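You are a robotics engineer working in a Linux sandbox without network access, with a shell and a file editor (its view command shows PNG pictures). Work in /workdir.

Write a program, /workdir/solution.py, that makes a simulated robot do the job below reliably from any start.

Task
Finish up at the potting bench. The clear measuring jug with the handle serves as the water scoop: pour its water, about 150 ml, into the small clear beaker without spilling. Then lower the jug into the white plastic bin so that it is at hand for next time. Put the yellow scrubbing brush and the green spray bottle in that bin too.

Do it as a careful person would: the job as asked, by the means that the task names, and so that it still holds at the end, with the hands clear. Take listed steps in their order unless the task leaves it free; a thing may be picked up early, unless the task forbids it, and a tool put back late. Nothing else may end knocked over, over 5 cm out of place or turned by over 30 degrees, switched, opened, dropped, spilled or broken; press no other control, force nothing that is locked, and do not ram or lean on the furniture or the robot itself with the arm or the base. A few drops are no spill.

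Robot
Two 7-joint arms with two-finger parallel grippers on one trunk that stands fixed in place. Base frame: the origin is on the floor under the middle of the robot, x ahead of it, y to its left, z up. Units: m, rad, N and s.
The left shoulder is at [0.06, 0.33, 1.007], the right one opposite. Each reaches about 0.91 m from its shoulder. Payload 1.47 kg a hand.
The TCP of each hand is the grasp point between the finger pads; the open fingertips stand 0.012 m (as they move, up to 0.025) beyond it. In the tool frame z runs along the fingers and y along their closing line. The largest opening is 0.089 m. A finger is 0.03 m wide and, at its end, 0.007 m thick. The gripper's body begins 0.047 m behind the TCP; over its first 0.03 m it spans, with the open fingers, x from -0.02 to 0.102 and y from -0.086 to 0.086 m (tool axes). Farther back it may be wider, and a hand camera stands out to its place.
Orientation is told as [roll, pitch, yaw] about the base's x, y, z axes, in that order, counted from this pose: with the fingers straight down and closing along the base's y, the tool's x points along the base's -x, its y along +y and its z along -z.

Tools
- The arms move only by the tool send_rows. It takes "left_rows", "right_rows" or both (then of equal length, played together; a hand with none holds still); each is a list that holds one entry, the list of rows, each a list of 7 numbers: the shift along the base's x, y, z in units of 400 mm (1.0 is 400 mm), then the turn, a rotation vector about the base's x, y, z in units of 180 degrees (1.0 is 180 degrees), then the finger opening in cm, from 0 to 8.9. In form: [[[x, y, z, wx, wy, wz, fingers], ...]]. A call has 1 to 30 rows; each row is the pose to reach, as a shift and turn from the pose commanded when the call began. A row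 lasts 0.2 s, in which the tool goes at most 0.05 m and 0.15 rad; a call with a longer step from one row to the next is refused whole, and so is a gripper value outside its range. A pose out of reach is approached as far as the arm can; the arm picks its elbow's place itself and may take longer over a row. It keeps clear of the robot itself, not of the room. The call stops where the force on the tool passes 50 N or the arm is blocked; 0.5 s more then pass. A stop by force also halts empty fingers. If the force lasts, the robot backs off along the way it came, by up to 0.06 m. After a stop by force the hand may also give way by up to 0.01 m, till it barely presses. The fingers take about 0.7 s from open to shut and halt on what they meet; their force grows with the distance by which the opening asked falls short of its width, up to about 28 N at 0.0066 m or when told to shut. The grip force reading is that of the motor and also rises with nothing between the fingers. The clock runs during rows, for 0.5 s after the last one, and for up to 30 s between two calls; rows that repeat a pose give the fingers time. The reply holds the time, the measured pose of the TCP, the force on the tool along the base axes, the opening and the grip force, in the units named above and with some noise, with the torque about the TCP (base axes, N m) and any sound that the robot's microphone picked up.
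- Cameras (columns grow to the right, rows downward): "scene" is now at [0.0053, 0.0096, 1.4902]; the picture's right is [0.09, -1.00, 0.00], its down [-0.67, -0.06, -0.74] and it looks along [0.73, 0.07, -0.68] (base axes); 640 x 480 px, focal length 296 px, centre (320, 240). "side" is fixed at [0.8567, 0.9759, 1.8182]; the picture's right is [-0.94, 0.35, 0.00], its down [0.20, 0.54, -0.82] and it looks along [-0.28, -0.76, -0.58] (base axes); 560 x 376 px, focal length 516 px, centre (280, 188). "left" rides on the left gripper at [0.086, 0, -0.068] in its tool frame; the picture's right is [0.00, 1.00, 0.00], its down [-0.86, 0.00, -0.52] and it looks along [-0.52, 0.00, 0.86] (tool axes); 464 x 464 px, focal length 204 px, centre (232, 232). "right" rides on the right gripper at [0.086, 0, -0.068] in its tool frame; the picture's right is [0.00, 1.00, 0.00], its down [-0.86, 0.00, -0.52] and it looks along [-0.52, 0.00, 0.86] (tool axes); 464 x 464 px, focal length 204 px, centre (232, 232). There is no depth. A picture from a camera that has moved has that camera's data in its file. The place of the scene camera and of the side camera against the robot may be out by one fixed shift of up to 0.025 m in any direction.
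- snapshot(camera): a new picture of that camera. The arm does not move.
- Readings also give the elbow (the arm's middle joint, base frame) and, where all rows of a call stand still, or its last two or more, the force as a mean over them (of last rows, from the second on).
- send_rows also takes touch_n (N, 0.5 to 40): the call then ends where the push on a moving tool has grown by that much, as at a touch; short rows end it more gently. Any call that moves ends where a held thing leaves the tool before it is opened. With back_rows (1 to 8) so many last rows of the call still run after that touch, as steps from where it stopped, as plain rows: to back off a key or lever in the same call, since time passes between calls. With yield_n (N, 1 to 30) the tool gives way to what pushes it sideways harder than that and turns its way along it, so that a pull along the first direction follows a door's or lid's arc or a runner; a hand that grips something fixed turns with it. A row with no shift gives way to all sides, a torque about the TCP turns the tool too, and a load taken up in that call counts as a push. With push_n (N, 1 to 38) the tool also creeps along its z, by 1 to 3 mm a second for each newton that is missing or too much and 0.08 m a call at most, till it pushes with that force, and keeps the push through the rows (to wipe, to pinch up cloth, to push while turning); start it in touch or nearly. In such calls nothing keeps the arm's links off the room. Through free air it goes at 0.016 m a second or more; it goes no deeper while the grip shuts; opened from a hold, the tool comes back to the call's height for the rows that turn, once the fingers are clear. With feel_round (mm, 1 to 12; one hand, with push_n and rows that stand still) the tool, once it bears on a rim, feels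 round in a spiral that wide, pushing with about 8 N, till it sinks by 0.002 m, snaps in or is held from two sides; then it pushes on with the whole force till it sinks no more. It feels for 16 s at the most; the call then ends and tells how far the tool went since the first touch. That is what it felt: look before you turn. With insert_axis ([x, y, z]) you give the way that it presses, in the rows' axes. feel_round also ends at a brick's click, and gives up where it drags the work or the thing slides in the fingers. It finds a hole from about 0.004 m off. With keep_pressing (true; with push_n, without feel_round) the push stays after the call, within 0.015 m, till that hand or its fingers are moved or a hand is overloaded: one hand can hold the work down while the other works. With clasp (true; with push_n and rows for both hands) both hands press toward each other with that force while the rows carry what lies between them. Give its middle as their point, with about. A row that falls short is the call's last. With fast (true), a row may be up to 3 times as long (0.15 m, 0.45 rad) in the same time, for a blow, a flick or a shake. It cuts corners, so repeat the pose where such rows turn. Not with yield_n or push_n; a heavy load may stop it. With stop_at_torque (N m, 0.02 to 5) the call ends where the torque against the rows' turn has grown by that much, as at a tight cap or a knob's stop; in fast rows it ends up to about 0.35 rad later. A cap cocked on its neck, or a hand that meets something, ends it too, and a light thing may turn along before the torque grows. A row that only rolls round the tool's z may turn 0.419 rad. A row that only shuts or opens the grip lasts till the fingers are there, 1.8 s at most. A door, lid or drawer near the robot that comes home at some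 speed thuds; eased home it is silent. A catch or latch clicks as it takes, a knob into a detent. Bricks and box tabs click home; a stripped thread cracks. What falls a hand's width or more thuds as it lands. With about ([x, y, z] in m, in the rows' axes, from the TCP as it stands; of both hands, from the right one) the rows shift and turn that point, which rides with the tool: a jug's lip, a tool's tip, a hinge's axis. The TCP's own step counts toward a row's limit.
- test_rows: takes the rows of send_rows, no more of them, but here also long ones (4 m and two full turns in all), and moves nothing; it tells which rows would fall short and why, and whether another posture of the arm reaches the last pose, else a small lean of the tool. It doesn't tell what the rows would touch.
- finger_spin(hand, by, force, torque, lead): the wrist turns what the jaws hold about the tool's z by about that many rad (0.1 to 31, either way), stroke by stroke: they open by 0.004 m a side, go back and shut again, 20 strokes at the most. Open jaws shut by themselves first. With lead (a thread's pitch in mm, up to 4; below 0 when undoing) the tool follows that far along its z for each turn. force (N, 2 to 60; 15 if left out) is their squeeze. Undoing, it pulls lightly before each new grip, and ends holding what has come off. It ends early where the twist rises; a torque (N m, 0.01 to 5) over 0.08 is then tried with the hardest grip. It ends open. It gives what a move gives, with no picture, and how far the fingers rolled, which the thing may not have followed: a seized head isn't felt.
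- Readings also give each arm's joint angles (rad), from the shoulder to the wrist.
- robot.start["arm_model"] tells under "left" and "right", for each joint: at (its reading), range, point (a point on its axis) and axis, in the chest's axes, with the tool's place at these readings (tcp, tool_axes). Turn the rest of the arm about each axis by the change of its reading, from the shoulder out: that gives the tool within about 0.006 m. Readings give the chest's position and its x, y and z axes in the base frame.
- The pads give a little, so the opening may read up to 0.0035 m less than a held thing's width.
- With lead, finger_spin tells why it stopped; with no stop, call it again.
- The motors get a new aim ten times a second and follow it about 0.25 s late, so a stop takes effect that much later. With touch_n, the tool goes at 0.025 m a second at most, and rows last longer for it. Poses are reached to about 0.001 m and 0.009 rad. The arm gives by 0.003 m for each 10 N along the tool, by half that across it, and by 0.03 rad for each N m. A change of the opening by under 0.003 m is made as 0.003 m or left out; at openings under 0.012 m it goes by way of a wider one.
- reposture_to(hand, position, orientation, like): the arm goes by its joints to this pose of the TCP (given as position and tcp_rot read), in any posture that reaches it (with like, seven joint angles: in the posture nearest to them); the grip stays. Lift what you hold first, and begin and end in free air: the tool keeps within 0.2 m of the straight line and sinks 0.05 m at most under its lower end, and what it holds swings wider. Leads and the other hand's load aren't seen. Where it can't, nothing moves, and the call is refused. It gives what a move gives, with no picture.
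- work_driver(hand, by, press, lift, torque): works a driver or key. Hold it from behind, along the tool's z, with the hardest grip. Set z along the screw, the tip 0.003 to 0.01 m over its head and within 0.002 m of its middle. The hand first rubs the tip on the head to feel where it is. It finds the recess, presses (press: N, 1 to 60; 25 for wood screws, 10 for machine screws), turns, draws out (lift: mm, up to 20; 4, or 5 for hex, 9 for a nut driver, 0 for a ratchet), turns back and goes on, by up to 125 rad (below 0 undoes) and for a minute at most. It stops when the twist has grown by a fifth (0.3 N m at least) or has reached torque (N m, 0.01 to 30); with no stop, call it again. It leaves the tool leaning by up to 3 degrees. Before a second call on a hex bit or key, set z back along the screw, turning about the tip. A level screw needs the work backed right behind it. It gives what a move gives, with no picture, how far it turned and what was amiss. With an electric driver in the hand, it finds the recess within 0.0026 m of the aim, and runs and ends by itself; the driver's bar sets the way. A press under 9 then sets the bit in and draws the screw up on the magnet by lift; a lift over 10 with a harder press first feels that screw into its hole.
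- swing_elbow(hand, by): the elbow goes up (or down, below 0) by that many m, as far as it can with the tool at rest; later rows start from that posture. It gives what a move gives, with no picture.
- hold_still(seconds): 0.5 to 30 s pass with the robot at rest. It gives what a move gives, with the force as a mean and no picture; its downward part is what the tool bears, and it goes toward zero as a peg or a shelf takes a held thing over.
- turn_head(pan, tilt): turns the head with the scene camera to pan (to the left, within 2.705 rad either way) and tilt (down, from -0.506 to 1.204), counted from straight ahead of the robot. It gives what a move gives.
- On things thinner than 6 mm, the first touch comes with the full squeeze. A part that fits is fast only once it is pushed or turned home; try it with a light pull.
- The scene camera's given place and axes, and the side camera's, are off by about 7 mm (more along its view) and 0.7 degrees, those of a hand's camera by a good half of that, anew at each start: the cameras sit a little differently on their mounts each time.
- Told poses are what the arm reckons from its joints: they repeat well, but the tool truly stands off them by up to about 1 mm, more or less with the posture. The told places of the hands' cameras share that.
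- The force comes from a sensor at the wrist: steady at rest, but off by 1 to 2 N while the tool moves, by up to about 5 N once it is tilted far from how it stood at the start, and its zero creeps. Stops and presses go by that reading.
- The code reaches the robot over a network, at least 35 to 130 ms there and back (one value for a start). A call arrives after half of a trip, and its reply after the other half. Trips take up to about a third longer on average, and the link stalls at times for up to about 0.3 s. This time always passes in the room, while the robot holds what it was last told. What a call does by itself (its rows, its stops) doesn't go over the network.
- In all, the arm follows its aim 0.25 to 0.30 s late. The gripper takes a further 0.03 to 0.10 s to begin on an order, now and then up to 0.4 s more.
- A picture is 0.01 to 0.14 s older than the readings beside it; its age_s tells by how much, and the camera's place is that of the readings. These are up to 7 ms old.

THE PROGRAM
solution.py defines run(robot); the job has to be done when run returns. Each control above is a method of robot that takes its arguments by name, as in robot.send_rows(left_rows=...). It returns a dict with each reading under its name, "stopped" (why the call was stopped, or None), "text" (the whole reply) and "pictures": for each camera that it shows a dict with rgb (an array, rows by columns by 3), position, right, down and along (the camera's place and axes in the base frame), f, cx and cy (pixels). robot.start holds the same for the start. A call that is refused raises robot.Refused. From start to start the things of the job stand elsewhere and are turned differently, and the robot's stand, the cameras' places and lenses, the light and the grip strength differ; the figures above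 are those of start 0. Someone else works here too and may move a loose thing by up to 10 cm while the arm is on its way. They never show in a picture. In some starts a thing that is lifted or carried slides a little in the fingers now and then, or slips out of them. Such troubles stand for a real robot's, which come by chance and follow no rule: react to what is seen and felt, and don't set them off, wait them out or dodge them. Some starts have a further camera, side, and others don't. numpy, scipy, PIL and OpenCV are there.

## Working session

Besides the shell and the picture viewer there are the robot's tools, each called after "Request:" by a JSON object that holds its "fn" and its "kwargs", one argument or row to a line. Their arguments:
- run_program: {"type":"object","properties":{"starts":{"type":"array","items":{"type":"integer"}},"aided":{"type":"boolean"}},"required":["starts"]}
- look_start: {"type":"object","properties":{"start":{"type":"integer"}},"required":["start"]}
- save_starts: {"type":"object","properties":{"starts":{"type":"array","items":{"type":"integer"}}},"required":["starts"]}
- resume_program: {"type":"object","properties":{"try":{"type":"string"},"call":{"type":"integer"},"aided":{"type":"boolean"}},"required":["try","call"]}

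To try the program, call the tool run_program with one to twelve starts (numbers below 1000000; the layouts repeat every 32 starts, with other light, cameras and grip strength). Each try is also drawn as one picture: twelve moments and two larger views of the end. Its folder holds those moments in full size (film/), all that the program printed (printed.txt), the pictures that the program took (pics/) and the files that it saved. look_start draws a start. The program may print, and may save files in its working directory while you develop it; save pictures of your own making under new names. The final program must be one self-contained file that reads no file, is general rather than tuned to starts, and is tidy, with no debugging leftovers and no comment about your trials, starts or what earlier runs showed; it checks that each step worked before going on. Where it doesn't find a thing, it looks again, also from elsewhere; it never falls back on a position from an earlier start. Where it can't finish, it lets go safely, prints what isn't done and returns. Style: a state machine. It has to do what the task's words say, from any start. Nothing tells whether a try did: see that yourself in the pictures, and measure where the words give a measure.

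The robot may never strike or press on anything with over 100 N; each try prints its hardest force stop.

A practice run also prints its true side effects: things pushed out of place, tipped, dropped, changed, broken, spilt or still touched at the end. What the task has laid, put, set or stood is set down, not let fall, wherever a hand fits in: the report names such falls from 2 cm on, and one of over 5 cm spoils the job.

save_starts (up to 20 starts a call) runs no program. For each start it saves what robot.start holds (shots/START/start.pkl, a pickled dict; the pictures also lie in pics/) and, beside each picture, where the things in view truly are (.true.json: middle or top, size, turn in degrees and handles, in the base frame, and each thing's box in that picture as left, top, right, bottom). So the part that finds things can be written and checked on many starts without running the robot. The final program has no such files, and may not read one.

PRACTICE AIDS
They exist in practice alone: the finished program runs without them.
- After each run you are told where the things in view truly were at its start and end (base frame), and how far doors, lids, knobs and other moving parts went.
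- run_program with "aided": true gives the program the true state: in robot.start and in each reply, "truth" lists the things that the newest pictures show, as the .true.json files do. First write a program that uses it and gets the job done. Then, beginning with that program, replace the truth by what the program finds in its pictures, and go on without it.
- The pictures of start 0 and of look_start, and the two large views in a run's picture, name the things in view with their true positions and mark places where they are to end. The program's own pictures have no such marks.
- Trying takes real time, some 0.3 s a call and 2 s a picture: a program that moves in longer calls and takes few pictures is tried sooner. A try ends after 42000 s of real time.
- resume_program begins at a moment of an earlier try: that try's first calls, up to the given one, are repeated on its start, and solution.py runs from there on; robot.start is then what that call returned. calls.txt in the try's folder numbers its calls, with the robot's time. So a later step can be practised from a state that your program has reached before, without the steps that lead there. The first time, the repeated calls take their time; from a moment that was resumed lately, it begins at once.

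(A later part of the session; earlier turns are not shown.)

```bash
cd /workdir && cat src/b_arm.py src/c_plan.py
```

```text
# ---------------------------------------------------------------- the arm

def hand_balls(opening):
    """Balls (x, y, z, radius in the tool frame) that cover the fingers and the gripper's body."""
    y = opening / 2
    balls = [(x, side * (y + 0.005), z, 0.006) for side in (-1, 1) for x in (-0.01, 0.01)
             for z in (0.018, 0.0, -0.018)]
    for side in (-1, 1):
        balls += [(0, side * (y + 0.014), -0.04, 0.016), (0, side * (y + 0.026), -0.064, 0.017),
                  (0, side * 0.035, -0.09, 0.033)]
    return np.array(balls)


HAND_BALLS = hand_balls(0.056)
WRIST_BALLS = np.array([(0.086, 0, -0.07, 0.025), (0.06, 0, -0.105, 0.018), (-0.043, 0, -0.11, 0.022),
                        (0, 0, -0.125, 0.052), (0, 0, -0.165, 0.05), (0, 0, -0.205, 0.05), (0, 0, -0.25, 0.06)])
FOREARM = np.array([0.0, 0.075, 0.15, 0.225, 0.3])     # balls on the forearm, counted from the wrist
LINK_RADII = np.r_[WRIST_BALLS[:, 3], 0.065, 0.062, 0.058, 0.055, 0.06, 0.085]


class Arm:
    """The kinematics of one arm. Joint angles come in batches (count, 7)."""

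    def __init__(self, start, hand):
        model, chest = start["arm_model"][hand], np.array(start["chest position"])
        self.hand = hand
        self.outward = 1.0 if hand == "left" else -1.0
        self.zero = np.array(model["at"])
        self.points = np.array(model["point"]) + chest
        self.axes = np.array(model["axis"]) / length(np.array(model["axis"]))[:, None]
        self.tool = shift(*(np.array(model["tcp"]) + chest))
        self.tool[:3, :3] = Rotation.from_matrix(np.array(model["tool_axes"]).T).as_matrix()
        self.cross = [np.cross(np.eye(3), axis) for axis in self.axes]
        self.shoulder = self.points[0]
        self.forearm_sign = np.sign((self.points[3] - self.points[4]) @ self.axes[4])
        # The limits keep the elbow from locking straight and the hand from folding onto the arm.
        self.low, self.high = np.array(model["range"]).T
        self.low[[3, 5]] = 0.55, -1.3
        self.high[[3, 5]] = 2.95, 2.75

    def forward(self, joints):
        """The tool's pose, and each joint's point and axis."""
        spin, move = np.tile(np.eye(3), (len(joints), 1, 1)), np.zeros((len(joints), 3))
        points, axes = np.empty((2, len(joints), 7, 3))
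        angles = (joints - self.zero)[:, :, None, None]
        for i, cross in enumerate(self.cross):
            points[:, i], axes[:, i] = spin @ self.points[i] + move, spin @ self.axes[i]
            spin = spin @ (np.eye(3) + np.sin(angles[:, i]) * cross + (1 - np.cos(angles[:, i])) * (cross @ cross))
            move = points[:, i] - spin @ self.points[i]
        tool = shift(*move.T)
        tool[:, :3, :3] = spin
        return tool @ self.tool, points, axes

    def correction(self, joints, target, damping=1e-5):
        """The least change of the joints that takes the tool to the target, as the robot's control picks it."""
        tool, points, axes = self.forward(joints)
        move, spin = difference(tool, target)
        error = np.c_[move, 0.3 * spin]
        rates = np.concatenate([np.cross(axes, tool[:, None, :3, 3] - points), 0.3 * axes], 2)
        normal = np.swapaxes(rates, 1, 2) @ rates + damping * np.eye(6)
        return (rates @ np.linalg.solve(normal, error[..., None]))[..., 0], length(error)

    def postures(self, targets, elbows=(-0.7, 0.0, 0.7), wrists=(-1.3, 0.0, 1.3)):
        """Postures that reach the targets: the index of the target, and the joints."""
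        index, elbow, wrist = combinations(range(len(targets)), elbows, wrists)
        index = index.astype(int)
        targets = targets[index]
        reach = targets[:, :3, 3] - 0.25 * targets[:, :3, 2] - self.shoulder
        joints = np.tile([0.0, -0.1, 0.0, 1.6, 0.0, 1.1, 0.0], (len(index), 1))
        joints[:, 0] = self.axes[0, 2] * (np.arctan2(reach[:, 1], reach[:, 0]) + elbow)
        joints[:, 2] = -self.axes[0, 2] * elbow
        joints[:, 4] = wrist
        for _ in range(30):
            change, error = self.correction(joints, targets, 1e-3)
            joints += change * np.minimum(1, 0.5 / (np.abs(change).max(1, keepdims=True) + 1e-9))
            joints[:, 6] = wrap(joints[:, 6])
            joints[:, :6] = np.clip(joints[:, :6], self.low[:6] + 0.1, self.high[:6] - 0.1)
        good = (error < 0.001) & (self.joint_room(joints) > 0.09)
        _, first = np.unique(np.c_[index, np.round(joints / 0.5)][good], axis=0, return_index=True)
        return index[good][first], joints[good][first]

    def joint_room(self, joints):
        return np.minimum(joints - self.low, self.high - joints).min(-1)

    def balls(self, joints):
        """The tool's pose, and the middles of the balls of the hand and of the links."""
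        tool, points, axes = self.forward(joints)
        forearm = points[:, 4, None] + self.forearm_sign * FOREARM[:, None] * axes[:, 4, None]
        links = np.concatenate([carry_points(tool, WRIST_BALLS[:, :3]), forearm, points[:, 3, None]], 1)
        return tool, carry_points(tool, HAND_BALLS[:, :3]), links

    def solids(self, joints):
        """This arm as an obstacle to the other one."""
        _, hand, links = self.balls(joints[None])
        balls = list(zip(links[0], LINK_RADII)) + [(hand[0].mean(0), 0.08), ((links[0, -1] + self.shoulder) / 2, 0.09)]
        return [post_solid(middle, radius, radius) for middle, radius in balls] + [self.column()]

    def column(self):
        return post_solid(self.shoulder - (0, 0, 0.1), 0.075, 0.18)

    def posture_at(self, x, y, z, heading, lean):
        """A plain posture with the camera on top. Positive y and heading lie to the arm's own side."""
        target = place(x, self.outward * y, z, self.outward * heading) @ turn_y(-lean) @ turn_x(np.pi)
        return self.postures(target[None], (0.0,), (0.0,))[1][0]


# ---------------------------------------------------------------- ways to grip

@dataclass
class Grip:
    tool: np.ndarray       # the tool's pose in the thing's frame
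    way_out: np.ndarray    # the direction, in the thing's frame, from which the hand comes
    opening: float         # of the fingers, before and after
    width: float           # what they read when shut on it
    cost: float

    def backed_off(self, distance):
        return shift(*self.way_out * distance) @ self.tool


def make_grip(tool, opening, width, cost, rise=0.0):
    way_out = (0, 0, rise) - tool[:3, 2]
    return Grip(tool, way_out / length(way_out), opening, width, cost)


def jug_grip(around, lean, side, cost):
    """A pinch of the wall. It holds far more twist than a pinch of the narrow handle."""
    at = shift(0.0565, side * 0.0065 * np.sin(lean), 0.121 + 0.015 * np.sin(lean))
    tool = turn_z(around) @ at @ turn_y(rad(5)) @ turn_z(side * np.pi / 2) @ turn_y(lean) @ FINGERS_DOWN
    return make_grip(tool, 0.044, 0.007, cost, rise=0.7)


def pouring_grips():
    """Beside the handle, leaning toward the spout, so that the hand's camera has the lip in view."""
    return [jug_grip(-side * rad(around), rad(lean), side, 0.01 * abs(around - 75) + 0.02 * abs(lean - 35))
            for side in (-1, 1) for around in (50, 75, 100) for lean in (25, 35, 45)]


def jug_grips():
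    return [jug_grip(rad(way * around), rad(lean), side, 0.01 * abs(lean - 25))
            for way in (-1, 1) for around in (45, 80, 115) for side in (-1, 1) for lean in (5, 25, 45)]


def brush_grips():
    return [make_grip(place(-0.006, 0, 0.072, end) @ turn_y(rad(lean)) @ FINGERS_DOWN, 0.056, 0.0255,
                      0.015 * abs(lean - 10), rise=0.5)
            for end in (0, np.pi) for lean in (-15, 0, 15, 30, 45)]


def bottle_grips():
    """By the flat sides of the head, above the trigger, or else by the collar."""
    grips = []
    for end, lean in itertools.product((0, np.pi), (-15, 0, 20, 40, 55, 70)):
        x = -0.014 * np.sin(rad(lean)) if end else 0.0
        grips.append(make_grip(place(x, 0, 0.206, end) @ turn_y(rad(lean)) @ FINGERS_DOWN, 0.056, 0.027,
                               0.005 * abs(lean - 30), rise=0.3))
    for side, around in itertools.product((-1, 1), (70, 90)):
        grips.append(make_grip(place(0, 0, 0.152, side * rad(around)) @ turn_y(rad(78)) @ FINGERS_DOWN,
                               0.052, 0.032, 3.0))
    return grips


def grips_for(name):
    return {"jug": jug_grips, "brush": brush_grips, "bottle": bottle_grips}[name]()


# ---------------------------------------------------------------- planning

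HOVER, CLOSE_BY = 0.13, 0.06      # how far from its grip the hand stops to look
LOW_CARRY, HIGH_CARRY, HIGHEST_CARRY = 0.045, 0.122, 0.175
# The lip during the pour: the jug's tilt in degrees, how far short of the beaker's middle, how high over its rim.
POUR_PATH = np.array([(20, 0.05, 0.085), (45, 0.028, 0.04), (62, 0.015, 0.018), (78, 0.015, 0.012),
                      (100, 0.012, 0.011)])
POUR_PATH[:, 0] = rad(POUR_PATH[:, 0])


def pouring_pose(beaker, heading, extra, tilt):
    """The jug's pose at a tilt. Its handle points along the heading; the lip is raised by the extra height."""
    back, up = (np.interp(tilt, POUR_PATH[:, 0], POUR_PATH[:, i]) for i in (1, 2))
    over = place(beaker[0, 3], beaker[1, 3], BENCH + BEAKER_HEIGHT + extra, heading)
    return over @ shift(back, 0, up) @ turn_y(-tilt) @ shift(*-JUG_LIP)


def gap_cost(gap):
    return 5 * np.maximum(1 - gap / 0.03, 0) ** 2


def cell_of(poses):
    """A number that is the same for poses close together."""
    return (np.round(poses[:, :2, 3] / 0.03) @ (1000, 10) + np.round(yaw_of(poses) / rad(60))).astype(int)


class Plans:
    """Alternatives that are played through together: arrays with one entry for each."""

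    def __init__(self, **columns):
        self.__dict__.update(columns)

    def __len__(self):
        return len(self.cost)

    def __getitem__(self, index):
        return Plans(**{name: column[index] for name, column in vars(self).items()})

    def branch(self, **options):
        """Each alternative once with each of the options."""
        count = len(next(iter(options.values())))
        out = self[np.repeat(np.arange(len(self)), count)]
        vars(out).update({name: np.asarray(values)[np.tile(np.arange(count), len(self))]
                          for name, values in options.items()})
        return out

    def best(self, count, kinds=None, guess=0.0):
        """The cheapest ones, but spread over the kinds."""
        cost = self.cost + guess
        order = np.argsort(cost)
        if kinds is not None:
            seen = {}
            rank = [next(seen.setdefault(kind, itertools.count())) for kind in kinds[order].tolist()]
            order = order[np.argsort(cost[order] + 0.7 * np.array(rank), kind="stable")]
        return self[order[:count]]


class Planner:
    """Plays moves through for one arm and one thing, in a world with the other arm at rest."""

    def __init__(self, arm, world, other_arm, name=None):
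        self.arm, self.world, self.name = arm, world, name
        self.around = world.obstacles(without=name) + other_arm + [arm.column()]
        self.room = self.around + world.furniture()
        self.target = solids_at(name, world.things[name]) if name in world.things else []

    def gap(self, joints, grip=None, standing=False):
        """The least gap to the room, of the arm and of the thing held with the grip."""
        tool, hand, links = self.arm.balls(joints)
        gap = np.minimum(clearance(hand, HAND_BALLS[:, 3], self.room),
                         clearance(links, LINK_RADII, self.room + (self.target if standing else [])))
        if grip is not None:
            gap = np.minimum(gap, clearance(carry_points(tool @ invert(grip), SHAPES[self.name].points), 0.0,
                                            self.around))
        return gap

    def stretch(self, tools):
        """How far the arm must stretch at the least for these poses: 0 at ease, 1 at its full length."""
        wrist = tools[..., :3, 3] - 0.247 * tools[..., :3, 2] - self.arm.shoulder
        along = np.sum(wrist * tools[..., :3, 2], -1)
        across = np.sqrt(np.maximum(np.sum(wrist ** 2, -1) - along ** 2, 0))
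        return np.maximum(np.hypot(along, across - 0.076) - 0.55, 0) / 0.095

    def play(self, plans, route, holding=False, standing=False):
        """Follows each route (alternatives, poses, 4, 4) in straight lines; keeps and prices those that work."""
        good = self.stretch(route).max(1) < 1
        plans, route = plans[good], route[good]
        if not len(plans):
            return plans
        joints, grips = plans.joints.copy(), plans.grip if holding else None
        first_gap = self.gap(joints, grips, standing)
        least_gap = np.minimum(0.006, first_gap - 0.002)     # what starts out closer may not get closer still
        least_room = np.minimum(0.07, self.arm.joint_room(joints) - 0.02)
        gap, room, travel = np.full(len(plans), 1.0), np.full(len(plans), 1.0), np.zeros(len(plans))
        route = np.concatenate([self.arm.forward(joints)[0][:, None], route], 1)
        alive = np.ones(len(plans), bool)
        for leg in range(route.shape[1] - 1):
            move, spin = difference(route[:, leg], route[:, leg + 1])
            steps = np.ceil(np.maximum(length(move) / 0.02, length(spin) / 0.12) + 1e-6)
            for step in range(1, int(steps.max()) + 1):
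                now = np.flatnonzero(alive & (steps >= step))
                if not len(now):
                    break
                share = (step / steps[now])[:, None]
                target = advance(route[now, leg], share * move[now], share * spin[now])
                change, _ = self.arm.correction(joints[now], target)
                rest, error = self.arm.correction(joints[now] + change, target)
                joints[now] += change + rest
                travel[now] += length(change)
                gap[now] = np.minimum(gap[now], self.gap(joints[now], grips[now] if holding else None, standing))
                room[now] = np.minimum(room[now], self.arm.joint_room(joints[now]))
                alive[now] = ((error < 0.008) & (np.abs(change).max(1) < 0.45) & (gap[now] > least_gap[now])
                              & (room[now] > least_room[now]))
        plans.joints = joints
        plans.cost = plans.cost + 0.15 * travel + gap_cost(gap) + 4 * np.maximum(1 - room / 0.4, 0) ** 2
        return plans[alive]

    def swing_gap(self, start, end):
        """The least gap on the way from postures to postures by the joints."""
        share = np.linspace(0, 1, 25)[1:, None, None]
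        joints = (start + share * (end - start)).reshape(-1, 7)
        _, hand, _ = self.arm.balls(joints)
        gap = np.minimum(self.gap(joints, standing=True), clearance(hand, HAND_BALLS[:, 3], self.target))
        return gap.reshape(24, -1).min(0)

    def raised(self, joints):
        """The same postures with the shoulder drawn back, which lifts the hand."""
        return joints - np.array([0, 0.45, 0, 0, 0, 0, 0])

    def swings(self, start, ends):
        """For each end posture, the postures to pass on a clear way to it, or None."""
        start = np.tile(start, (len(ends), 1))
        ways = [None] * len(ends)
        for stops in ([], [self.raised(ends)], [self.raised(start), self.raised(ends)]):
            todo = np.flatnonzero([way is None for way in ways])
            if len(todo):
                chain = [posture[todo] for posture in [start, *stops, ends]]
                gap = np.min([self.swing_gap(a, b) for a, b in zip(chain, chain[1:])], 0)
                need = np.minimum(0.04, np.minimum(self.gap(chain[0], standing=True),
                                                   self.gap(chain[-1], standing=True)) - 0.005)
                for k in np.flatnonzero(gap > np.maximum(need, 0.0)):
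                    ways[todo[k]] = [posture[k] for posture in chain[1:]]
        return ways

    def takes(self, grips, start, count=40):
        """Ways to come from the start posture and grip the thing where it stands."""
        pose = self.world.things[self.name]
        tools = np.array([grip.tool for grip in grips])
        index, joints = self.arm.postures(pose @ tools)
        plans = Plans(choice=index, grip=tools[index], joints=joints, gripping=joints.copy(),
                      cost=np.array([grip.cost for grip in grips])[index] + 0.2 * np.abs(joints[:, 2]))
        if len(plans):
            plans = plans[self.gap(joints, standing=True) > 0.006]
        hovers = pose @ np.array([grip.backed_off(HOVER) for grip in grips])
        plans = self.play(plans, hovers[plans.choice, None], standing=True).best(2 * count, None)
        plans.hover, plans.joints = plans.joints, plans.gripping
        plans = plans[np.array([way is not None for way in self.swings(start, plans.hover)], bool)]
        plans.way_out = np.array([grip.way_out for grip in grips])[plans.choice]
        return plans.best(count, plans.choice)

    def carries(self, plans, heights, shorts, count):
        """Adds the carry to each alternative's goal: up, over while turning either way round, and down.

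        The high part may end short of the goal, which saves reach. The most promising are played through.
        """
        height, short, long_way = combinations(heights, shorts, (0, 1))
        start = self.arm.forward(plans.joints)[0] @ invert(plans.grip)
        plans.start = start
        plans = plans.branch(height=height, short=short, long_way=long_way > 0)
        swing = wrap(yaw_of(plans.goal) - yaw_of(plans.start))
        plans.swing = np.where(plans.long_way, swing - np.copysign(2 * np.pi, swing), swing)
        plans = plans[np.abs(plans.swing) < 4.5]
        if not len(plans):
            return plans
        first, last = (plans.start @ plans.grip)[:, :2, 3], (plans.goal @ plans.grip)[:, :2, 3]
        outward = last - self.arm.shoulder[:2]
        last = last - plans.short[:, None] * outward / length(outward)[:, None]
        route = []
        for share in np.linspace(0, 1, 4):
            tool = place(0, 0, BENCH + plans.height, yaw_of(plans.start) + share * plans.swing) @ plans.grip
            tool[:, :2, 3] = first + share * (last - first)
            route.append(tool)
        plans.route = np.stack(route + [shift(z=plans.last_drop) @ plans.goal @ plans.grip,
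                                        plans.goal @ plans.grip], 1)
        over_edge = self.world.front + 0.04 - (plans.route @ invert(plans.grip)[:, None])[..., 0, 3].min(1)
        plans.cost = plans.cost + 6 * plans.height + 8 * plans.short + 30 * np.maximum(over_edge, 0)
        stretch = self.stretch(plans.route).max(1)
        guess = (0.4 * np.abs(plans.swing) + 3 * stretch ** 2)[stretch < 1]
        plans = plans[stretch < 1]
        plans = plans.best(count, plans.kind, guess)
        return self.play(plans, plans.route, holding=True)

    def hand_fits(self, plans, poses):
        """The alternatives in which hand, wrist and thing are clear and in reach with the thing at these poses."""
        tools = poses @ plans.grip
        balls = np.vstack([HAND_BALLS, WRIST_BALLS])
        good = self.stretch(tools) < 1
        if good.any():
            good[good] = clearance(carry_points(tools[good], balls[:, :3]), balls[:, 3], self.room) > 0.006
        return good

    def thing_gap(self, poses):
        return clearance(carry_points(poses, SHAPES[self.name].points), 0.0, self.around)

    def pours(self, plans, count=30):
        """Adds the carry to the beaker and the pour, which ends where it began."""
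        beaker = self.world.things["beaker"]
        heading, extra = combinations(rad(np.arange(0, 360, 15)), (0.0, 0.012))
        free = np.all([self.thing_gap(pouring_pose(beaker, heading, extra, tilt)) > 0.006
                       for tilt in POUR_PATH[:, 0]], 0)
        if not (free.any() and len(plans)):
            return plans[:0]
        plans = plans.branch(heading=heading[free], extra=extra[free], last_drop=np.zeros(free.sum()))
        plans.cost = plans.cost + 200 * plans.extra
        for tilt in POUR_PATH[::-1, 0]:
            plans.goal = pouring_pose(beaker, plans.heading, plans.extra, tilt)
            plans = plans[self.hand_fits(plans, plans.goal)]
        plans.kind = plans.choice * 100 + np.round(plans.heading / rad(30))
        plans = self.carries(plans, (LOW_CARRY, HIGH_CARRY), (0.0,), 1200)
        plans.at_beaker = plans.joints
        plans = self.pour_through(plans)
        plans.joints = plans.at_beaker
        return plans.best(count, plans.choice)

    def pour_through(self, plans):
        beaker = self.world.things["beaker"]
        route = [pouring_pose(beaker, plans.heading, plans.extra, tilt) @ plans.grip for tilt in POUR_PATH[:, 0]]
        return self.play(plans, np.stack(route, 1), holding=True)

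    def sets_down(self, plans, spots, costs, heights, shorts):
        """Adds the carry to one of the spots (poses of the thing), and the way out of the open hand."""
        if not (len(plans) and len(spots)):
            return plans[:0]
        plans = plans.branch(goal=spots, spot_cost=costs, kind=cell_of(spots), last_drop=np.full(len(spots), 0.035))
        plans.cost = plans.cost + plans.spot_cost
        plans = plans[self.hand_fits(plans, plans.goal)]
        plans = self.carries(plans.best(6000, plans.kind), heights, shorts, 1500)
        plans.at_goal = plans.joints
        away = plans.goal @ shift(*(plans.way_out * HOVER).T) @ plans.grip
        plans = self.play(plans, away[:, None])
        return plans.best(200, plans.kind)

    def stows(self, plans):
        """Adds the carry to a free spot in the bin."""
        x, y, yaw = combinations(np.linspace(-0.11, 0.11, 15), np.linspace(-0.14, 0.14, 19), rad(np.arange(0, 360, 30)))
        spots = self.world.things["bin"] @ place(x, y, BIN_FLOOR, yaw)
        spots = spots[self.thing_gap(spots) > 0.012]
        return self.sets_down(plans, spots, np.zeros(len(spots)), (HIGH_CARRY, HIGHEST_CARRY), (0.0, 0.05))

    def shifts(self, plans, handy):
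        """Adds the carry to a free spot on the bench, if possible near the handy place."""
        x, y, yaw = combinations(self.world.front + np.arange(0.08, 0.45, 0.04), np.arange(-0.44, 0.5, 0.04),
                                 rad(np.arange(0, 360, 30)))
        spots = place(x, y, BENCH, yaw)
        points = carry_points(spots, SHAPES[self.name].points)
        in_bin = (np.abs((invert(self.world.things["bin"]) @ spots)[:, :2, 3]) < BIN_HALF).all(1)
        gap = self.thing_gap(spots)
        free = ~in_bin & (gap > 0.025) & (points[..., 0].min(1) > self.world.front + 0.01)
        costs = 12 * length(spots[:, :2, 3] - handy) + 30 * (0.06 - gap)
        return self.sets_down(plans, spots[free], costs[free], (LOW_CARRY, HIGH_CARRY), (0.0,))

    def sweep(self, plans):
        """Balls that cover what arm and thing pass through toward the end of each carry."""
        _, hand, links = self.arm.balls(plans.at_goal)
        route = plans.route[:, 1:] @ invert(plans.grip)[:, None]
        thing = carry_points(route, SHAPES[self.name].points).reshape(len(plans), -1, 3)
        return np.concatenate([thing, hand, links], 1), np.r_[np.zeros(thing.shape[1]), HAND_BALLS[:, 3], LINK_RADII]


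def leave_room(name, plans, later):
    """Orders the ways to stow a thing, adding what each costs the (planner, plans) of the things that follow."""
    later = [(planner.name, ways, planner.sweep(ways)) for planner, ways in later if len(ways)]

    def hindrance(placed, spots, sweep):
        gap = np.array([clearance(*sweep, solids_at(placed, spot)) for spot in spots])
        return np.where(gap > 0.012, gap_cost(gap), 12.0)

    costs = [ways.cost + hindrance(name, plans.goal, sweep) for _, ways, sweep in later]
    if len(later) == 2:
        between = hindrance(later[0][0], later[0][1].goal, later[1][2])
        costs = [costs[0] + np.array([(between + row).min(1) for row in costs[1]])]
    if costs:
        plans.cost = plans.cost + costs[0].min(1)
    return plans.best(len(plans))
```

```bash
cd /workdir && cat src/d_eyes.py
```

```text
# ---------------------------------------------------------------- pictures

# Shades as log(red / green) and log(blue / green), less those of the bench's wood. Gloss makes them paler.
SHADES = {"wood": [(0.03, -0.07), (-0.06, 0.1)], "wall": [(-0.45, 0.07)], "white": [(-0.34, 0.35)],
          "yellow": [(-0.19, -0.48), (-0.23, -0.25), (-0.26, -0.05)], "green": [(-0.97, -0.25), (-0.62, -0.2)],
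          "orange": [(0.1, -0.55), (0.14, -1.0), (0.14, -1.5)]}
PALE = {"white": ("white",), "printed": ("white", "yellow", "green", "orange")}
USUAL_WOOD = np.float32([0.43, -0.47, 4.65])


def sample(image, pixels):
    """The image's values at pixel positions (..., 2); zero outside it."""
    flat = pixels.reshape(-1, 2).astype(np.float32)
    values = cv2.remap(image, np.resize(flat, (len(flat) // 1000 + 1, 1000, 2)), None, cv2.INTER_LINEAR)
    return values.reshape((-1,) + image.shape[2:])[:len(flat)].reshape(pixels.shape[:-1] + image.shape[2:])


def blurred(image, blur):
    return cv2.GaussianBlur(image, (0, 0), blur)


def slope(image, blur):
    return (0.5 + 0.5 * blur) * np.dstack(np.gradient(blurred(image, blur))[::-1])


def fill(image, pixels, value):
    corners = np.round(8 * np.clip(pixels, -3000, 3000)).astype(np.int32)
    cv2.fillConvexPoly(image, cv2.convexHull(corners), value, cv2.LINE_8, 3)


def across(pixels, within):
    """Unit steps in the picture across a curve (..., points, 2), away from a pixel within it."""
    along = np.gradient(pixels, axis=-2)
    normal = along[..., ::-1] * (1, -1) / (length(along)[..., None] + 1e-9)
    return normal * np.sign(np.sum(normal * (pixels - within), -1, keepdims=True))


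def bench_grid(xs, ys, z=BENCH):
    return np.stack(np.broadcast_arrays(xs[:, None], ys, z), -1)


def hand_parts(opening):
    """Convex parts that cover the fingers, their links and the gripper's body in a picture."""
    y, tip = opening / 2, 0.026 - 1.7 * opening ** 2
    finger = [(y - 0.0005, tip), (y + 0.009, tip), (y - 0.0005, tip - 0.04), (y + 0.013, tip - 0.04)]
    link = [(y - 0.0005, tip - 0.033), (y + 0.015, tip - 0.033), (y / 2 + 0.002, -0.055), (0.06, -0.055)]
    parts = [np.array([(x, side * y, z) for x in (-0.0165, 0.0165) for y, z in outline])
             for side in (-1, 1) for outline in (finger, link)]
    return parts + [combinations((-0.03, 0.022), (-0.07, 0.07), (-0.06, -0.045)).T]


@dataclass
class Camera:
    """What has been learnt about a camera."""
    offset: np.ndarray = field(default_factory=lambda: np.zeros(3))     # from its told place, in its own axes
    wood: np.ndarray = None                                             # how it sees the bench


class View:
    """One picture. For a hand's camera, hand is the tool's pose and the opening of the fingers."""

    def __init__(self, picture, camera, hand=None):
        self.camera, self.hand = camera, hand
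        self.axes = np.stack([picture[key] for key in ("right", "down", "along")], 1)
        self.told_position = picture["position"]
        self.focal, self.centre = picture["f"], np.array([picture["cx"], picture["cy"]]) - 0.5
        self.size = picture["rgb"].shape[1::-1]
        red, green, blue = np.moveaxis(np.log(blurred(picture["rgb"].astype(np.float32), 0.6) + 4), -1, 0)
        colours = np.dstack([red - green, blue - green, green])
        self.wood = self.wood_in(colours) if camera.wood is None else camera.wood
        self.colours = colours - self.wood
        red, blue, green = np.moveaxis(self.colours, -1, 0)
        self.apart = {name: np.min([np.hypot(red - a, blue - b) for a, b in shades], 0)
                      for name, shades in SHADES.items()}
        speckle = np.uint8(np.minimum(1000 * length(slope(blue + green, 0.7)), 255))
        self.calm = 1 / (1 + (cv2.medianBlur(speckle, 19)[..., None] / np.float32(20)) ** 2)

    @property
    def position(self):
        return self.told_position + self.axes @ self.camera.offset

    def wood_in(self, colours):
        seen = sample(colours, self.project(bench_grid(np.arange(0.4, 0.9, 0.01), np.arange(-0.6, 0.6, 0.01))))
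        seen = seen[(np.abs(seen - USUAL_WOOD) < (0.3, 0.35, 0.7)).all(-1)]
        return np.median(seen, 0) if len(seen) > 200 else USUAL_WOOD

    def project(self, points):
        local = (points - self.position) @ self.axes
        return self.centre + self.focal * local[..., :2] / np.maximum(local[..., 2:], 0.01)

    def mask(self, bodies):
        """1 where the convex bodies (sets of points) show."""
        image = np.zeros(self.size[::-1], np.float32)
        for points in bodies:
            points = points[(points - self.position) @ self.axes[:, 2] > 0.01]
            if len(points) > 2:
                fill(image, self.project(points), 1)
        return image


class Sight:
    """A view made ready for one search: blind where known things are in the way."""

    def __init__(self, view, world=None, name=None):
        self.view, self.project = view, view.project
        self.evidence, self.slopes = cache(self.evidence), cache(self.slopes)
        things = {other: pose for other, pose in (world.things if world else {}).items() if other != name}
        covers = [carry_points(things[other], part) for other in things.keys() - {"bin"}
                  for _, part in SHAPES[other].parts]
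        if view.hand:
            covers += [carry_points(view.hand[0], part) for part in hand_parts(view.hand[1])]
        self.open = 1 - view.mask(covers)
        self.plain = 1.0       # zero before a pale background
        if world:
            ys = np.arange(world.right_end, 1.0, 0.04)
            top = bench_grid(np.arange(world.front, world.wall, 0.04), ys).reshape(-1, 3)
            wall = combinations([world.wall], ys - 0.3, np.linspace(BENCH - 0.1, BENCH + 0.2, 8)).T
            self.plain = view.mask([top, wall])
            if "bin" in things:
                self.plain *= 1 - view.mask([carry_points(things["bin"], SHAPES["bin"].points)])

    def evidence(self, colour):
        """Per pixel: 1 for that colour, -1 for the background, and less for what may stand in front."""
        apart, names = self.view.apart, PALE.get(colour, (colour,))
        near, others = (np.min([apart[name] for name in apart if (name in names) == own], 0) for own in (True, False))
        own = np.clip(2 * (others - near) / (others + near), -1, 1)
        background = np.minimum(apart["wood"], apart["wall"]) <= others
        evidence = np.where(background | (own > 0), own, 0.3 * own) * self.open
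        return np.minimum(evidence, self.plain) if colour in PALE else evidence

    def slopes(self, blur):
        """Per pixel, two vectors of length up to 1: toward more veil of clear plastic, and toward the darker.

        A clear wall makes what is behind it greyer; it lightens what is dark and dims what is light.
        """
        def level(vectors, noise):
            return vectors / np.sqrt(blurred(np.sum(vectors ** 2, -1), blur) + noise ** 2)[..., None]

        (red, blue, green), calm = np.moveaxis(self.view.colours, -1, 0), self.view.calm
        way = np.tanh((0.6 - blurred(blue + green, 3)) / 0.2)[..., None]
        slopes = np.dstack([level(slope(blue - red, blur) + 0.7 * way * calm * slope(blue + green, blur), 0.03),
                            level(-calm * slope(green, blur), 0.02)])
        return slopes * cv2.erode(self.open, np.ones((5, 5)))[..., None]


# ---------------------------------------------------------------- how well poses fit a picture

COARSE, MIDDLING, FINE = 0.003, 0.0012, 0.0006      # how far an edge may be off and still count, in m


class Coloured:
    """The look of an opaque thing: the colours within its outline."""
    round, tries, enough, least_seen, clear_gain = False, 36, 0.5, 40, 3

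    def __init__(self, parts):
        self.colours = list(dict.fromkeys(colour for colour, _ in parts))
        self.parts = [corners for _, corners in parts]
        self.labels = [1 + self.colours.index(colour) for colour, _ in parts]
        self.middles = np.array([corners.mean(0) for corners in self.parts])
        self.weights = [{"white": 0.5, "printed": 0.3}.get(colour, 1.0) for colour in self.colours]
        self.spots = [hull_points([0.8 * part + 0.2 * part.mean(0) for own, part in parts if own == colour],
                                  24 // len(self.colours)) for colour in self.colours]

    def rough(self, sight, poses):
        return sum(weight * sample(sight.evidence(colour), sight.project(carry_points(poses, spots))).sum(1)
                   for colour, weight, spots in zip(self.colours, self.weights, self.spots))

    def fit(self, sight, poses, _):
        """For each pose: the evidence for it, and how much there could be."""
        sums = np.zeros((len(poses), 2))
        pixels = [sight.project(carry_points(poses, part)) for part in self.parts]
        far_to_near = np.argsort(-length(carry_points(poses, self.middles) - sight.view.position))
        low = np.clip(np.hstack(pixels).min(1), 0, sight.view.size).astype(int)
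        high = np.clip(np.hstack(pixels).max(1) + 2, 0, sight.view.size).astype(int)
        for k in np.flatnonzero((high > low).all(1)):
            labels = np.zeros((high[k] - low[k])[::-1], np.uint8)
            for part in far_to_near[k]:
                fill(labels, pixels[part][k] - low[k], self.labels[part])
            for label, (colour, weight) in enumerate(zip(self.colours, self.weights), 1):
                seen = sight.evidence(colour)[low[k, 1]:high[k, 1], low[k, 0]:high[k, 0]][labels == label]
                sums[k] += weight * seen.sum(), weight * np.abs(seen).sum()
        return sums


@dataclass
class Curve:
    """A line that shows on a clear thing."""
    points: np.ndarray
    within: float              # the height of a point on the thing's axis that lies on its inner side
    outer: float               # the weight of the edge on its outer side,
    inner: float = 0.0         # and of that on its inner side, if it is a ridge
    half_width: float = 0.0    # of the ridge
    breadth: float = 0.0       # of a flat strap, along y
    dark: bool = False         # a dark line, and not a veil
    upright: bool = False      # only there while the thing is upright


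class Clear:
    """The look of a clear, round vessel: its edges."""
    round, tries, enough, least_seen, clear_gain = True, 150, 0.27, 30, 8

    def __init__(self, foot, rim, height, side_weight, curves):
        self.foot, self.flare, self.height = foot, (rim - foot) / height, height
        self.curves, self.side_weight = curves, side_weight

    def sides(self, sight, poses):
        """The two lines along which the wall turns away from the camera."""
        x, y, z = carry_points(invert(poses), sight.view.position[None])[:, 0].T
        heights = self.height * np.linspace(0.2, 0.9, 6)
        radii = self.foot + self.flare * heights
        grazing = np.arccos(np.clip((self.foot + self.flare * z) / np.hypot(x, y), -1, 1))[:, None]
        for angle in np.arctan2(y, x)[:, None] + [-grazing, grazing]:
            points = np.stack(np.broadcast_arrays(radii * np.cos(angle), radii * np.sin(angle), heights), -1)
            yield Curve(points, self.height / 2, self.side_weight * (grazing > 0))

    def rough(self, sight, poses):
        return self.fit(sight, poses, COARSE)[:, 0]

    def fit(self, sight, poses, leeway):
        """For each pose: the evidence for it, and how much there could be."""
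        view = sight.view
        distance = length(carry_points(poses, np.array([[0, 0, self.height]])).mean((0, 1)) - view.position)
        blur = 0.7 * 1.7 ** round(np.log(np.clip(leeway * view.focal / distance / 0.7, 1, 14)) / np.log(1.7))
        sums = np.zeros((len(poses), 2))
        for curve in [*self.curves, *self.sides(sight, poses)]:
            if curve.upright and tilt_of(poses).mean() > rad(15):
                continue
            points = carry_points(poses, curve.points)
            pixels = view.project(points)
            normal = across(pixels, view.project(carry_points(poses, np.array([[0, 0, curve.within]]))))
            reach = np.hypot(0.9 + 0.6 * blur, curve.half_width * view.focal / length(points - view.position))
            if curve.breadth:
                edge = view.project(carry_points(poses, curve.points + (0, curve.breadth / 2, 0)))
                reach = np.maximum(reach, np.abs(np.sum((edge - pixels) * normal, -1)))
            edges = [(reach, -curve.outer), (-reach, curve.inner)] if curve.inner else [(0 * reach, -curve.outer)]
            for step, weight in edges:
                seen = sample(sight.slopes(blur), pixels + step[..., None] * normal)
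                sums[:, 0] += (weight * np.sum((seen[..., 2:] if curve.dark else seen[..., :2]) * normal, -1)).sum(1)
            sums[:, 1] += ((curve.outer + curve.inner) * sample(sight.open, pixels)).sum(1)
        return sums


LOOKS = {name: Coloured(shape.parts) for name, shape in SHAPES.items() if shape.parts}
LOOKS["jug"] = Clear(JUG_FOOT, JUG_RIM, JUG_HEIGHT, 0.5, [
    Curve(line(jug_rim(), 0.008) - (0, 0, 0.001), JUG_HEIGHT, 1.0, 0.6, 0.0014),
    Curve(line(JUG_HANDLE, 0.01), 0.07, 1.0, 1.0, 0.004, breadth=0.02),
    Curve(ring(0.0, JUG_FOOT, count=20), 0.0, 0.5),
    Curve(ring(0.026, 0.0502, count=20), 0.026, 0.8, upright=True)])      # the water
LOOKS["beaker"] = Clear(0.034, 0.034, BEAKER_HEIGHT, 1.0, [
    Curve(ring(BEAKER_HEIGHT - 0.001, 0.034, count=30), BEAKER_HEIGHT, 1.0, 1.0, 0.0008, dark=True),
    Curve(ring(0.0, 0.034, count=16), 0.0, 0.7)])


# ---------------------------------------------------------------- finding things

def search(score, spread, rounds, count):
    """The offsets from zero, of about this spread, with the highest score (cross-entropy search)."""
    dice = np.random.default_rng(0)
    best = middle = np.zeros(len(spread))
    scatter = np.diag(np.square(spread))
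    for _ in range(rounds):
        tries = np.vstack([best, middle, dice.multivariate_normal(middle, scatter, count)])
        elite = tries[np.argsort(-score(tries), kind="stable")[:count // 6]]
        best, scatter = elite[0], 0.3 * scatter + 0.7 * (elite - middle).T @ (elite - middle) / len(elite)
        middle = elite.mean(0)
    return best


def mount_offset(views):
    """How far a hand's camera is off its told place, from the outline of the open, black fingertips."""
    def contrast(offsets):
        total = -2 * np.sum((offsets / 0.02) ** 2, 1)
        for view, side in itertools.product(views, (-1, 1)):
            (tool, opening), bright = view.hand, np.exp(view.colours[..., 2])
            y, tip = opening / 2 + 0.0005, 0.0105
            outline = line([(0.015, y + 0.007, -0.004), (0.015, y + 0.007, tip), (0.015, y, tip), (-0.015, y, tip),
                            (-0.015, y, -0.012)], 0.0015)
            points = carry_points(tool, np.vstack([outline, (0.005, y + 0.003, 0.0)]) * (1, side, 1))
            pixels = view.project(points - (offsets @ view.axes.T)[:, None])
            edge, normal = pixels[:, :-1], across(pixels[:, :-1], pixels[:, -1:])
            for reach in (1.0, 3.5):
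                step = sample(bright, edge + reach * normal) - sample(bright, edge - reach * normal)
                total += np.tanh(step).sum(1) * (sample(bright, pixels[:, -1]) < 0.5)
        return total
    return search(contrast, (0.003, 0.003, 0.004), 16, 200)


def grid(xs, ys, yaws=(0.0,)):
    x, y, yaw = combinations(xs, ys, yaws)
    return place(x, y, BENCH, yaw)


class Finder:
    """Fits one thing to a set of views."""

    def __init__(self, name, views, world):
        self.name, self.shape, self.look, self.world = name, SHAPES[name], LOOKS[name], world
        self.sights = [Sight(view, world, name) for view in views]

    def score(self, poses, leeway=FINE):
        return sum(self.look.fit(sight, poses, leeway)[:, 0] for sight in self.sights)

    def sums(self, pose):
        """The evidence for the pose, and how much there could be, in the two views that show it best."""
        sums = np.array([self.look.fit(sight, pose[None], FINE)[0] for sight in self.sights])
        return sums[np.argsort(-sums[:, 0])[:2]].sum(0)

    def quality(self, pose):
        evidence, possible = self.sums(pose)
        return evidence / max(possible, self.look.least_seen)

    def shows(self, pose):
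        return self.quality(pose) > self.look.enough

    def nudged(self, pose, offsets):
        """The pose shifted, and turned about the thing's middle, by each of the offsets (count, 6)."""
        return advance(pose @ shift(*self.shape.middle[0]), offsets[:, :3], offsets[:, 3:]) @ shift(*-self.shape.middle[0])

    def settle(self, pose, distance, leeway, rounds):
        """The best pose about this far from the given one. A standing thing stays on its foot."""
        fallen = tilt_of(pose) > rad(15)
        spread = distance * np.array([1, 1, 0.5 * fallen, 12 * fallen, 12 * fallen, 2.5 / np.ptp(self.shape.points[:, 0])])
        worth = 0.0005 * self.sums(pose)[1]

        def score(offsets):
            return self.score(self.nudged(pose, offsets), leeway) - worth * length(offsets / (spread + 1e-9))

        return self.nudged(pose, search(score, spread, rounds * (1 + fallen), self.look.tries)[None])[0]

    def near(self, pose):
        return self.settle(self.settle(pose, 0.005, MIDDLING, 5), 0.002, FINE, 6)

    def likeliest(self, poses, count):
        scores = np.concatenate([sum(self.look.rough(sight, part) for sight in self.sights)
                                 for part in np.array_split(poses, len(poses) // 2000 + 1)])
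        return poses[np.argsort(-scores)[:count]]

    def among(self, low, high, attitude=np.eye(4)):
        """The best pose with this attitude, turned any way, between two corners of a patch of the bench."""
        low = np.maximum(low, (self.world.front, self.world.right_end))
        high = np.maximum(np.minimum(high, (self.world.wall, 1.0)), low + 0.01)
        if self.look.round and tilt_of(attitude) == 0:
            spots = self.likeliest(grid(*map(np.arange, low, high, (0.007, 0.007))), 30)
            spots = (spots[:, None] @ shift(*combinations(*[np.linspace(-0.003, 0.003, 5)] * 2))).reshape(-1, 4, 4)
            spots = spots[np.argsort(-self.score(spots))[:12]]
            poses = (spots[:, None] @ turn_z(rad(np.arange(0, 360, 10)))).reshape(-1, 4, 4)
        else:
            poses = grid(*map(np.arange, low, high, (0.018, 0.018)), rad(np.arange(0, 360, 20))) @ attitude
        poses = self.likeliest(poses, 200)
        poses = poses[np.argsort(-self.score(poses, MIDDLING))]
        tries = []
        while len(poses) and len(tries) < 4:
            tries.append(self.settle(poses[0], 0.005, MIDDLING, 4))
            move, spin = difference(poses[0], poses)
            poses = poses[(length(move) > 0.03) | (length(spin) > 0.5)]
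        return self.near(tries[np.argmax(self.score(np.array(tries)))])

    def around(self, pose, reach=0.13):
        """The thing where it was, unless it clearly fits better somewhere close by. None if it doesn't show."""
        here = self.near(pose)
        middle = carry_points(pose, self.shape.middle)[0, :2]
        attitudes = self.shape.lying() if tilt_of(pose) > rad(15) else [np.eye(4)]
        there = self.better(here, [self.among(middle - reach, middle + reach, attitude) for attitude in attitudes])
        return there if self.shows(there) else None

    def anywhere(self, may_lie):
        low, high = (-1, -1), (2, 0.7)
        pose = self.among(low, high)
        if may_lie and self.quality(pose) < 1.6 * self.look.enough:
            pose = self.better(pose, [self.among(low, high, attitude) for attitude in self.shape.lying()])
        return pose if self.shows(pose) else None

    def better(self, pose, rivals):
        """The best of the rivals if it is clearly better than the pose, else the pose."""
        scores = [self.score(each[None])[0] for each in (pose, *rivals)]
        scores[0] += 0.08 * abs(scores[0])
        return (pose, *rivals)[np.argmax(scores)]

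    def slipped(self, hold, offsets):
        """Holds that differ from this one by slides between the pads, a pivot on them, and a little play."""
        sideways, down, pivot, gap, roll, swivel = offsets.T
        if self.look.round:
            slide = turn_z(sideways / JUG_RIM)
        else:
            slide = shift(*np.outer(np.cross(hold[:3, 1], (0, 0, 1)), sideways))
        return slide @ shift(z=down) @ hold @ shift(y=gap) @ turn(np.c_[roll, pivot, swivel])

    def hold_in(self, tool, hold):
        """How the thing sits in the fingers: the given hold, unless another one clearly fits better."""
        play = np.array([0.006, 0.012, 0.13, 0.001, 0.02, 0.02])
        worth = 0.01 * self.sums(tool @ invert(hold))[1]

        def score(offsets, leeway=FINE, stiffness=1.0):
            return (self.score(tool @ invert(self.slipped(hold, offsets)), leeway)
                    - stiffness * worth * np.sum((offsets / play) ** 2, 1))

        def close_in(offsets, spread, rounds, *how):
            return offsets + search(lambda more: score(offsets + more, *how), spread * play, rounds, self.look.tries)

        same = close_in(np.zeros(6), 0.1, 6, FINE, np.array(20.0))
        other = close_in(close_in(close_in(np.zeros(6), 1.0, 6, COARSE), 0.3, 6, MIDDLING), 0.15, 8)
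        self.gain = np.diff(score(np.array([same, other])))[0] / (worth + 1e-9)
        return self.slipped(hold, other[None])[0] if self.gain > self.look.clear_gain else hold


def find_bench(views):
    """The bench's front edge and right end, from where wood shows at its height."""
    xs, ys = np.arange(0.15, 1.15, 0.004), np.arange(-1.0, 0.6, 0.01)
    wood = sum(sample(Sight(view).evidence("wood"), view.project(bench_grid(xs, ys))) for view in views)
    deep = round(BENCH_DEPTH / 0.004)
    first = np.argmax(np.convolve(wood[:, ys > -0.5].sum(1), np.ones(deep), "valid"))
    end = np.argmin(np.cumsum(wood[first:first + deep].sum(0)))
    return xs[first], min(ys[end], -0.5)


def find_clutter(views, world):
    """Low boxes over the patches of the bench where no wood shows and no known thing is."""
    xs, ys = np.arange(world.front + 0.02, world.wall - 0.02, 0.01), np.arange(world.right_end + 0.03, 0.9, 0.01)
    seen = []
    for view in views:
        known = view.mask([carry_points(pose, SHAPES[name].points) for name, pose in world.things.items()])
        evidence = Sight(view).evidence("wood") * (1 - cv2.dilate(known, np.ones((7, 7))))
        seen.append(sample(evidence, view.project(bench_grid(xs, ys))))
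    covered = (np.min(seen, 0) < -0.1) & (np.max(seen, 0) < 0.5)
    patches, _ = ndimage.label(ndimage.binary_opening(ndimage.binary_closing(covered), np.ones((5, 5))))
    return [box_solid((xs[x][0] - 0.025, ys[y][0] - 0.025, BENCH), (xs[x][-1] + 0.025, ys[y][-1] + 0.025, BENCH + 0.04))
            for x, y in ndimage.find_objects(patches)]


def scene_offset(view, world):
    """How far the head's camera is off its told place, from the things that the hands' cameras have found."""
    finders = [Finder(name, [view], world) for name in world.things]
    possible = [max(finder.sums(world.things[finder.name])[1], finder.look.least_seen) for finder in finders]

    def score(offsets):
        back = shift(*-(offsets @ view.axes.T).T)
        return sum(finder.score(back @ world.things[finder.name], MIDDLING) / most
                   for finder, most in zip(finders, possible))
    return view.camera.offset + search(score, (0.012, 0.012, 0.012), 12, 48)
```

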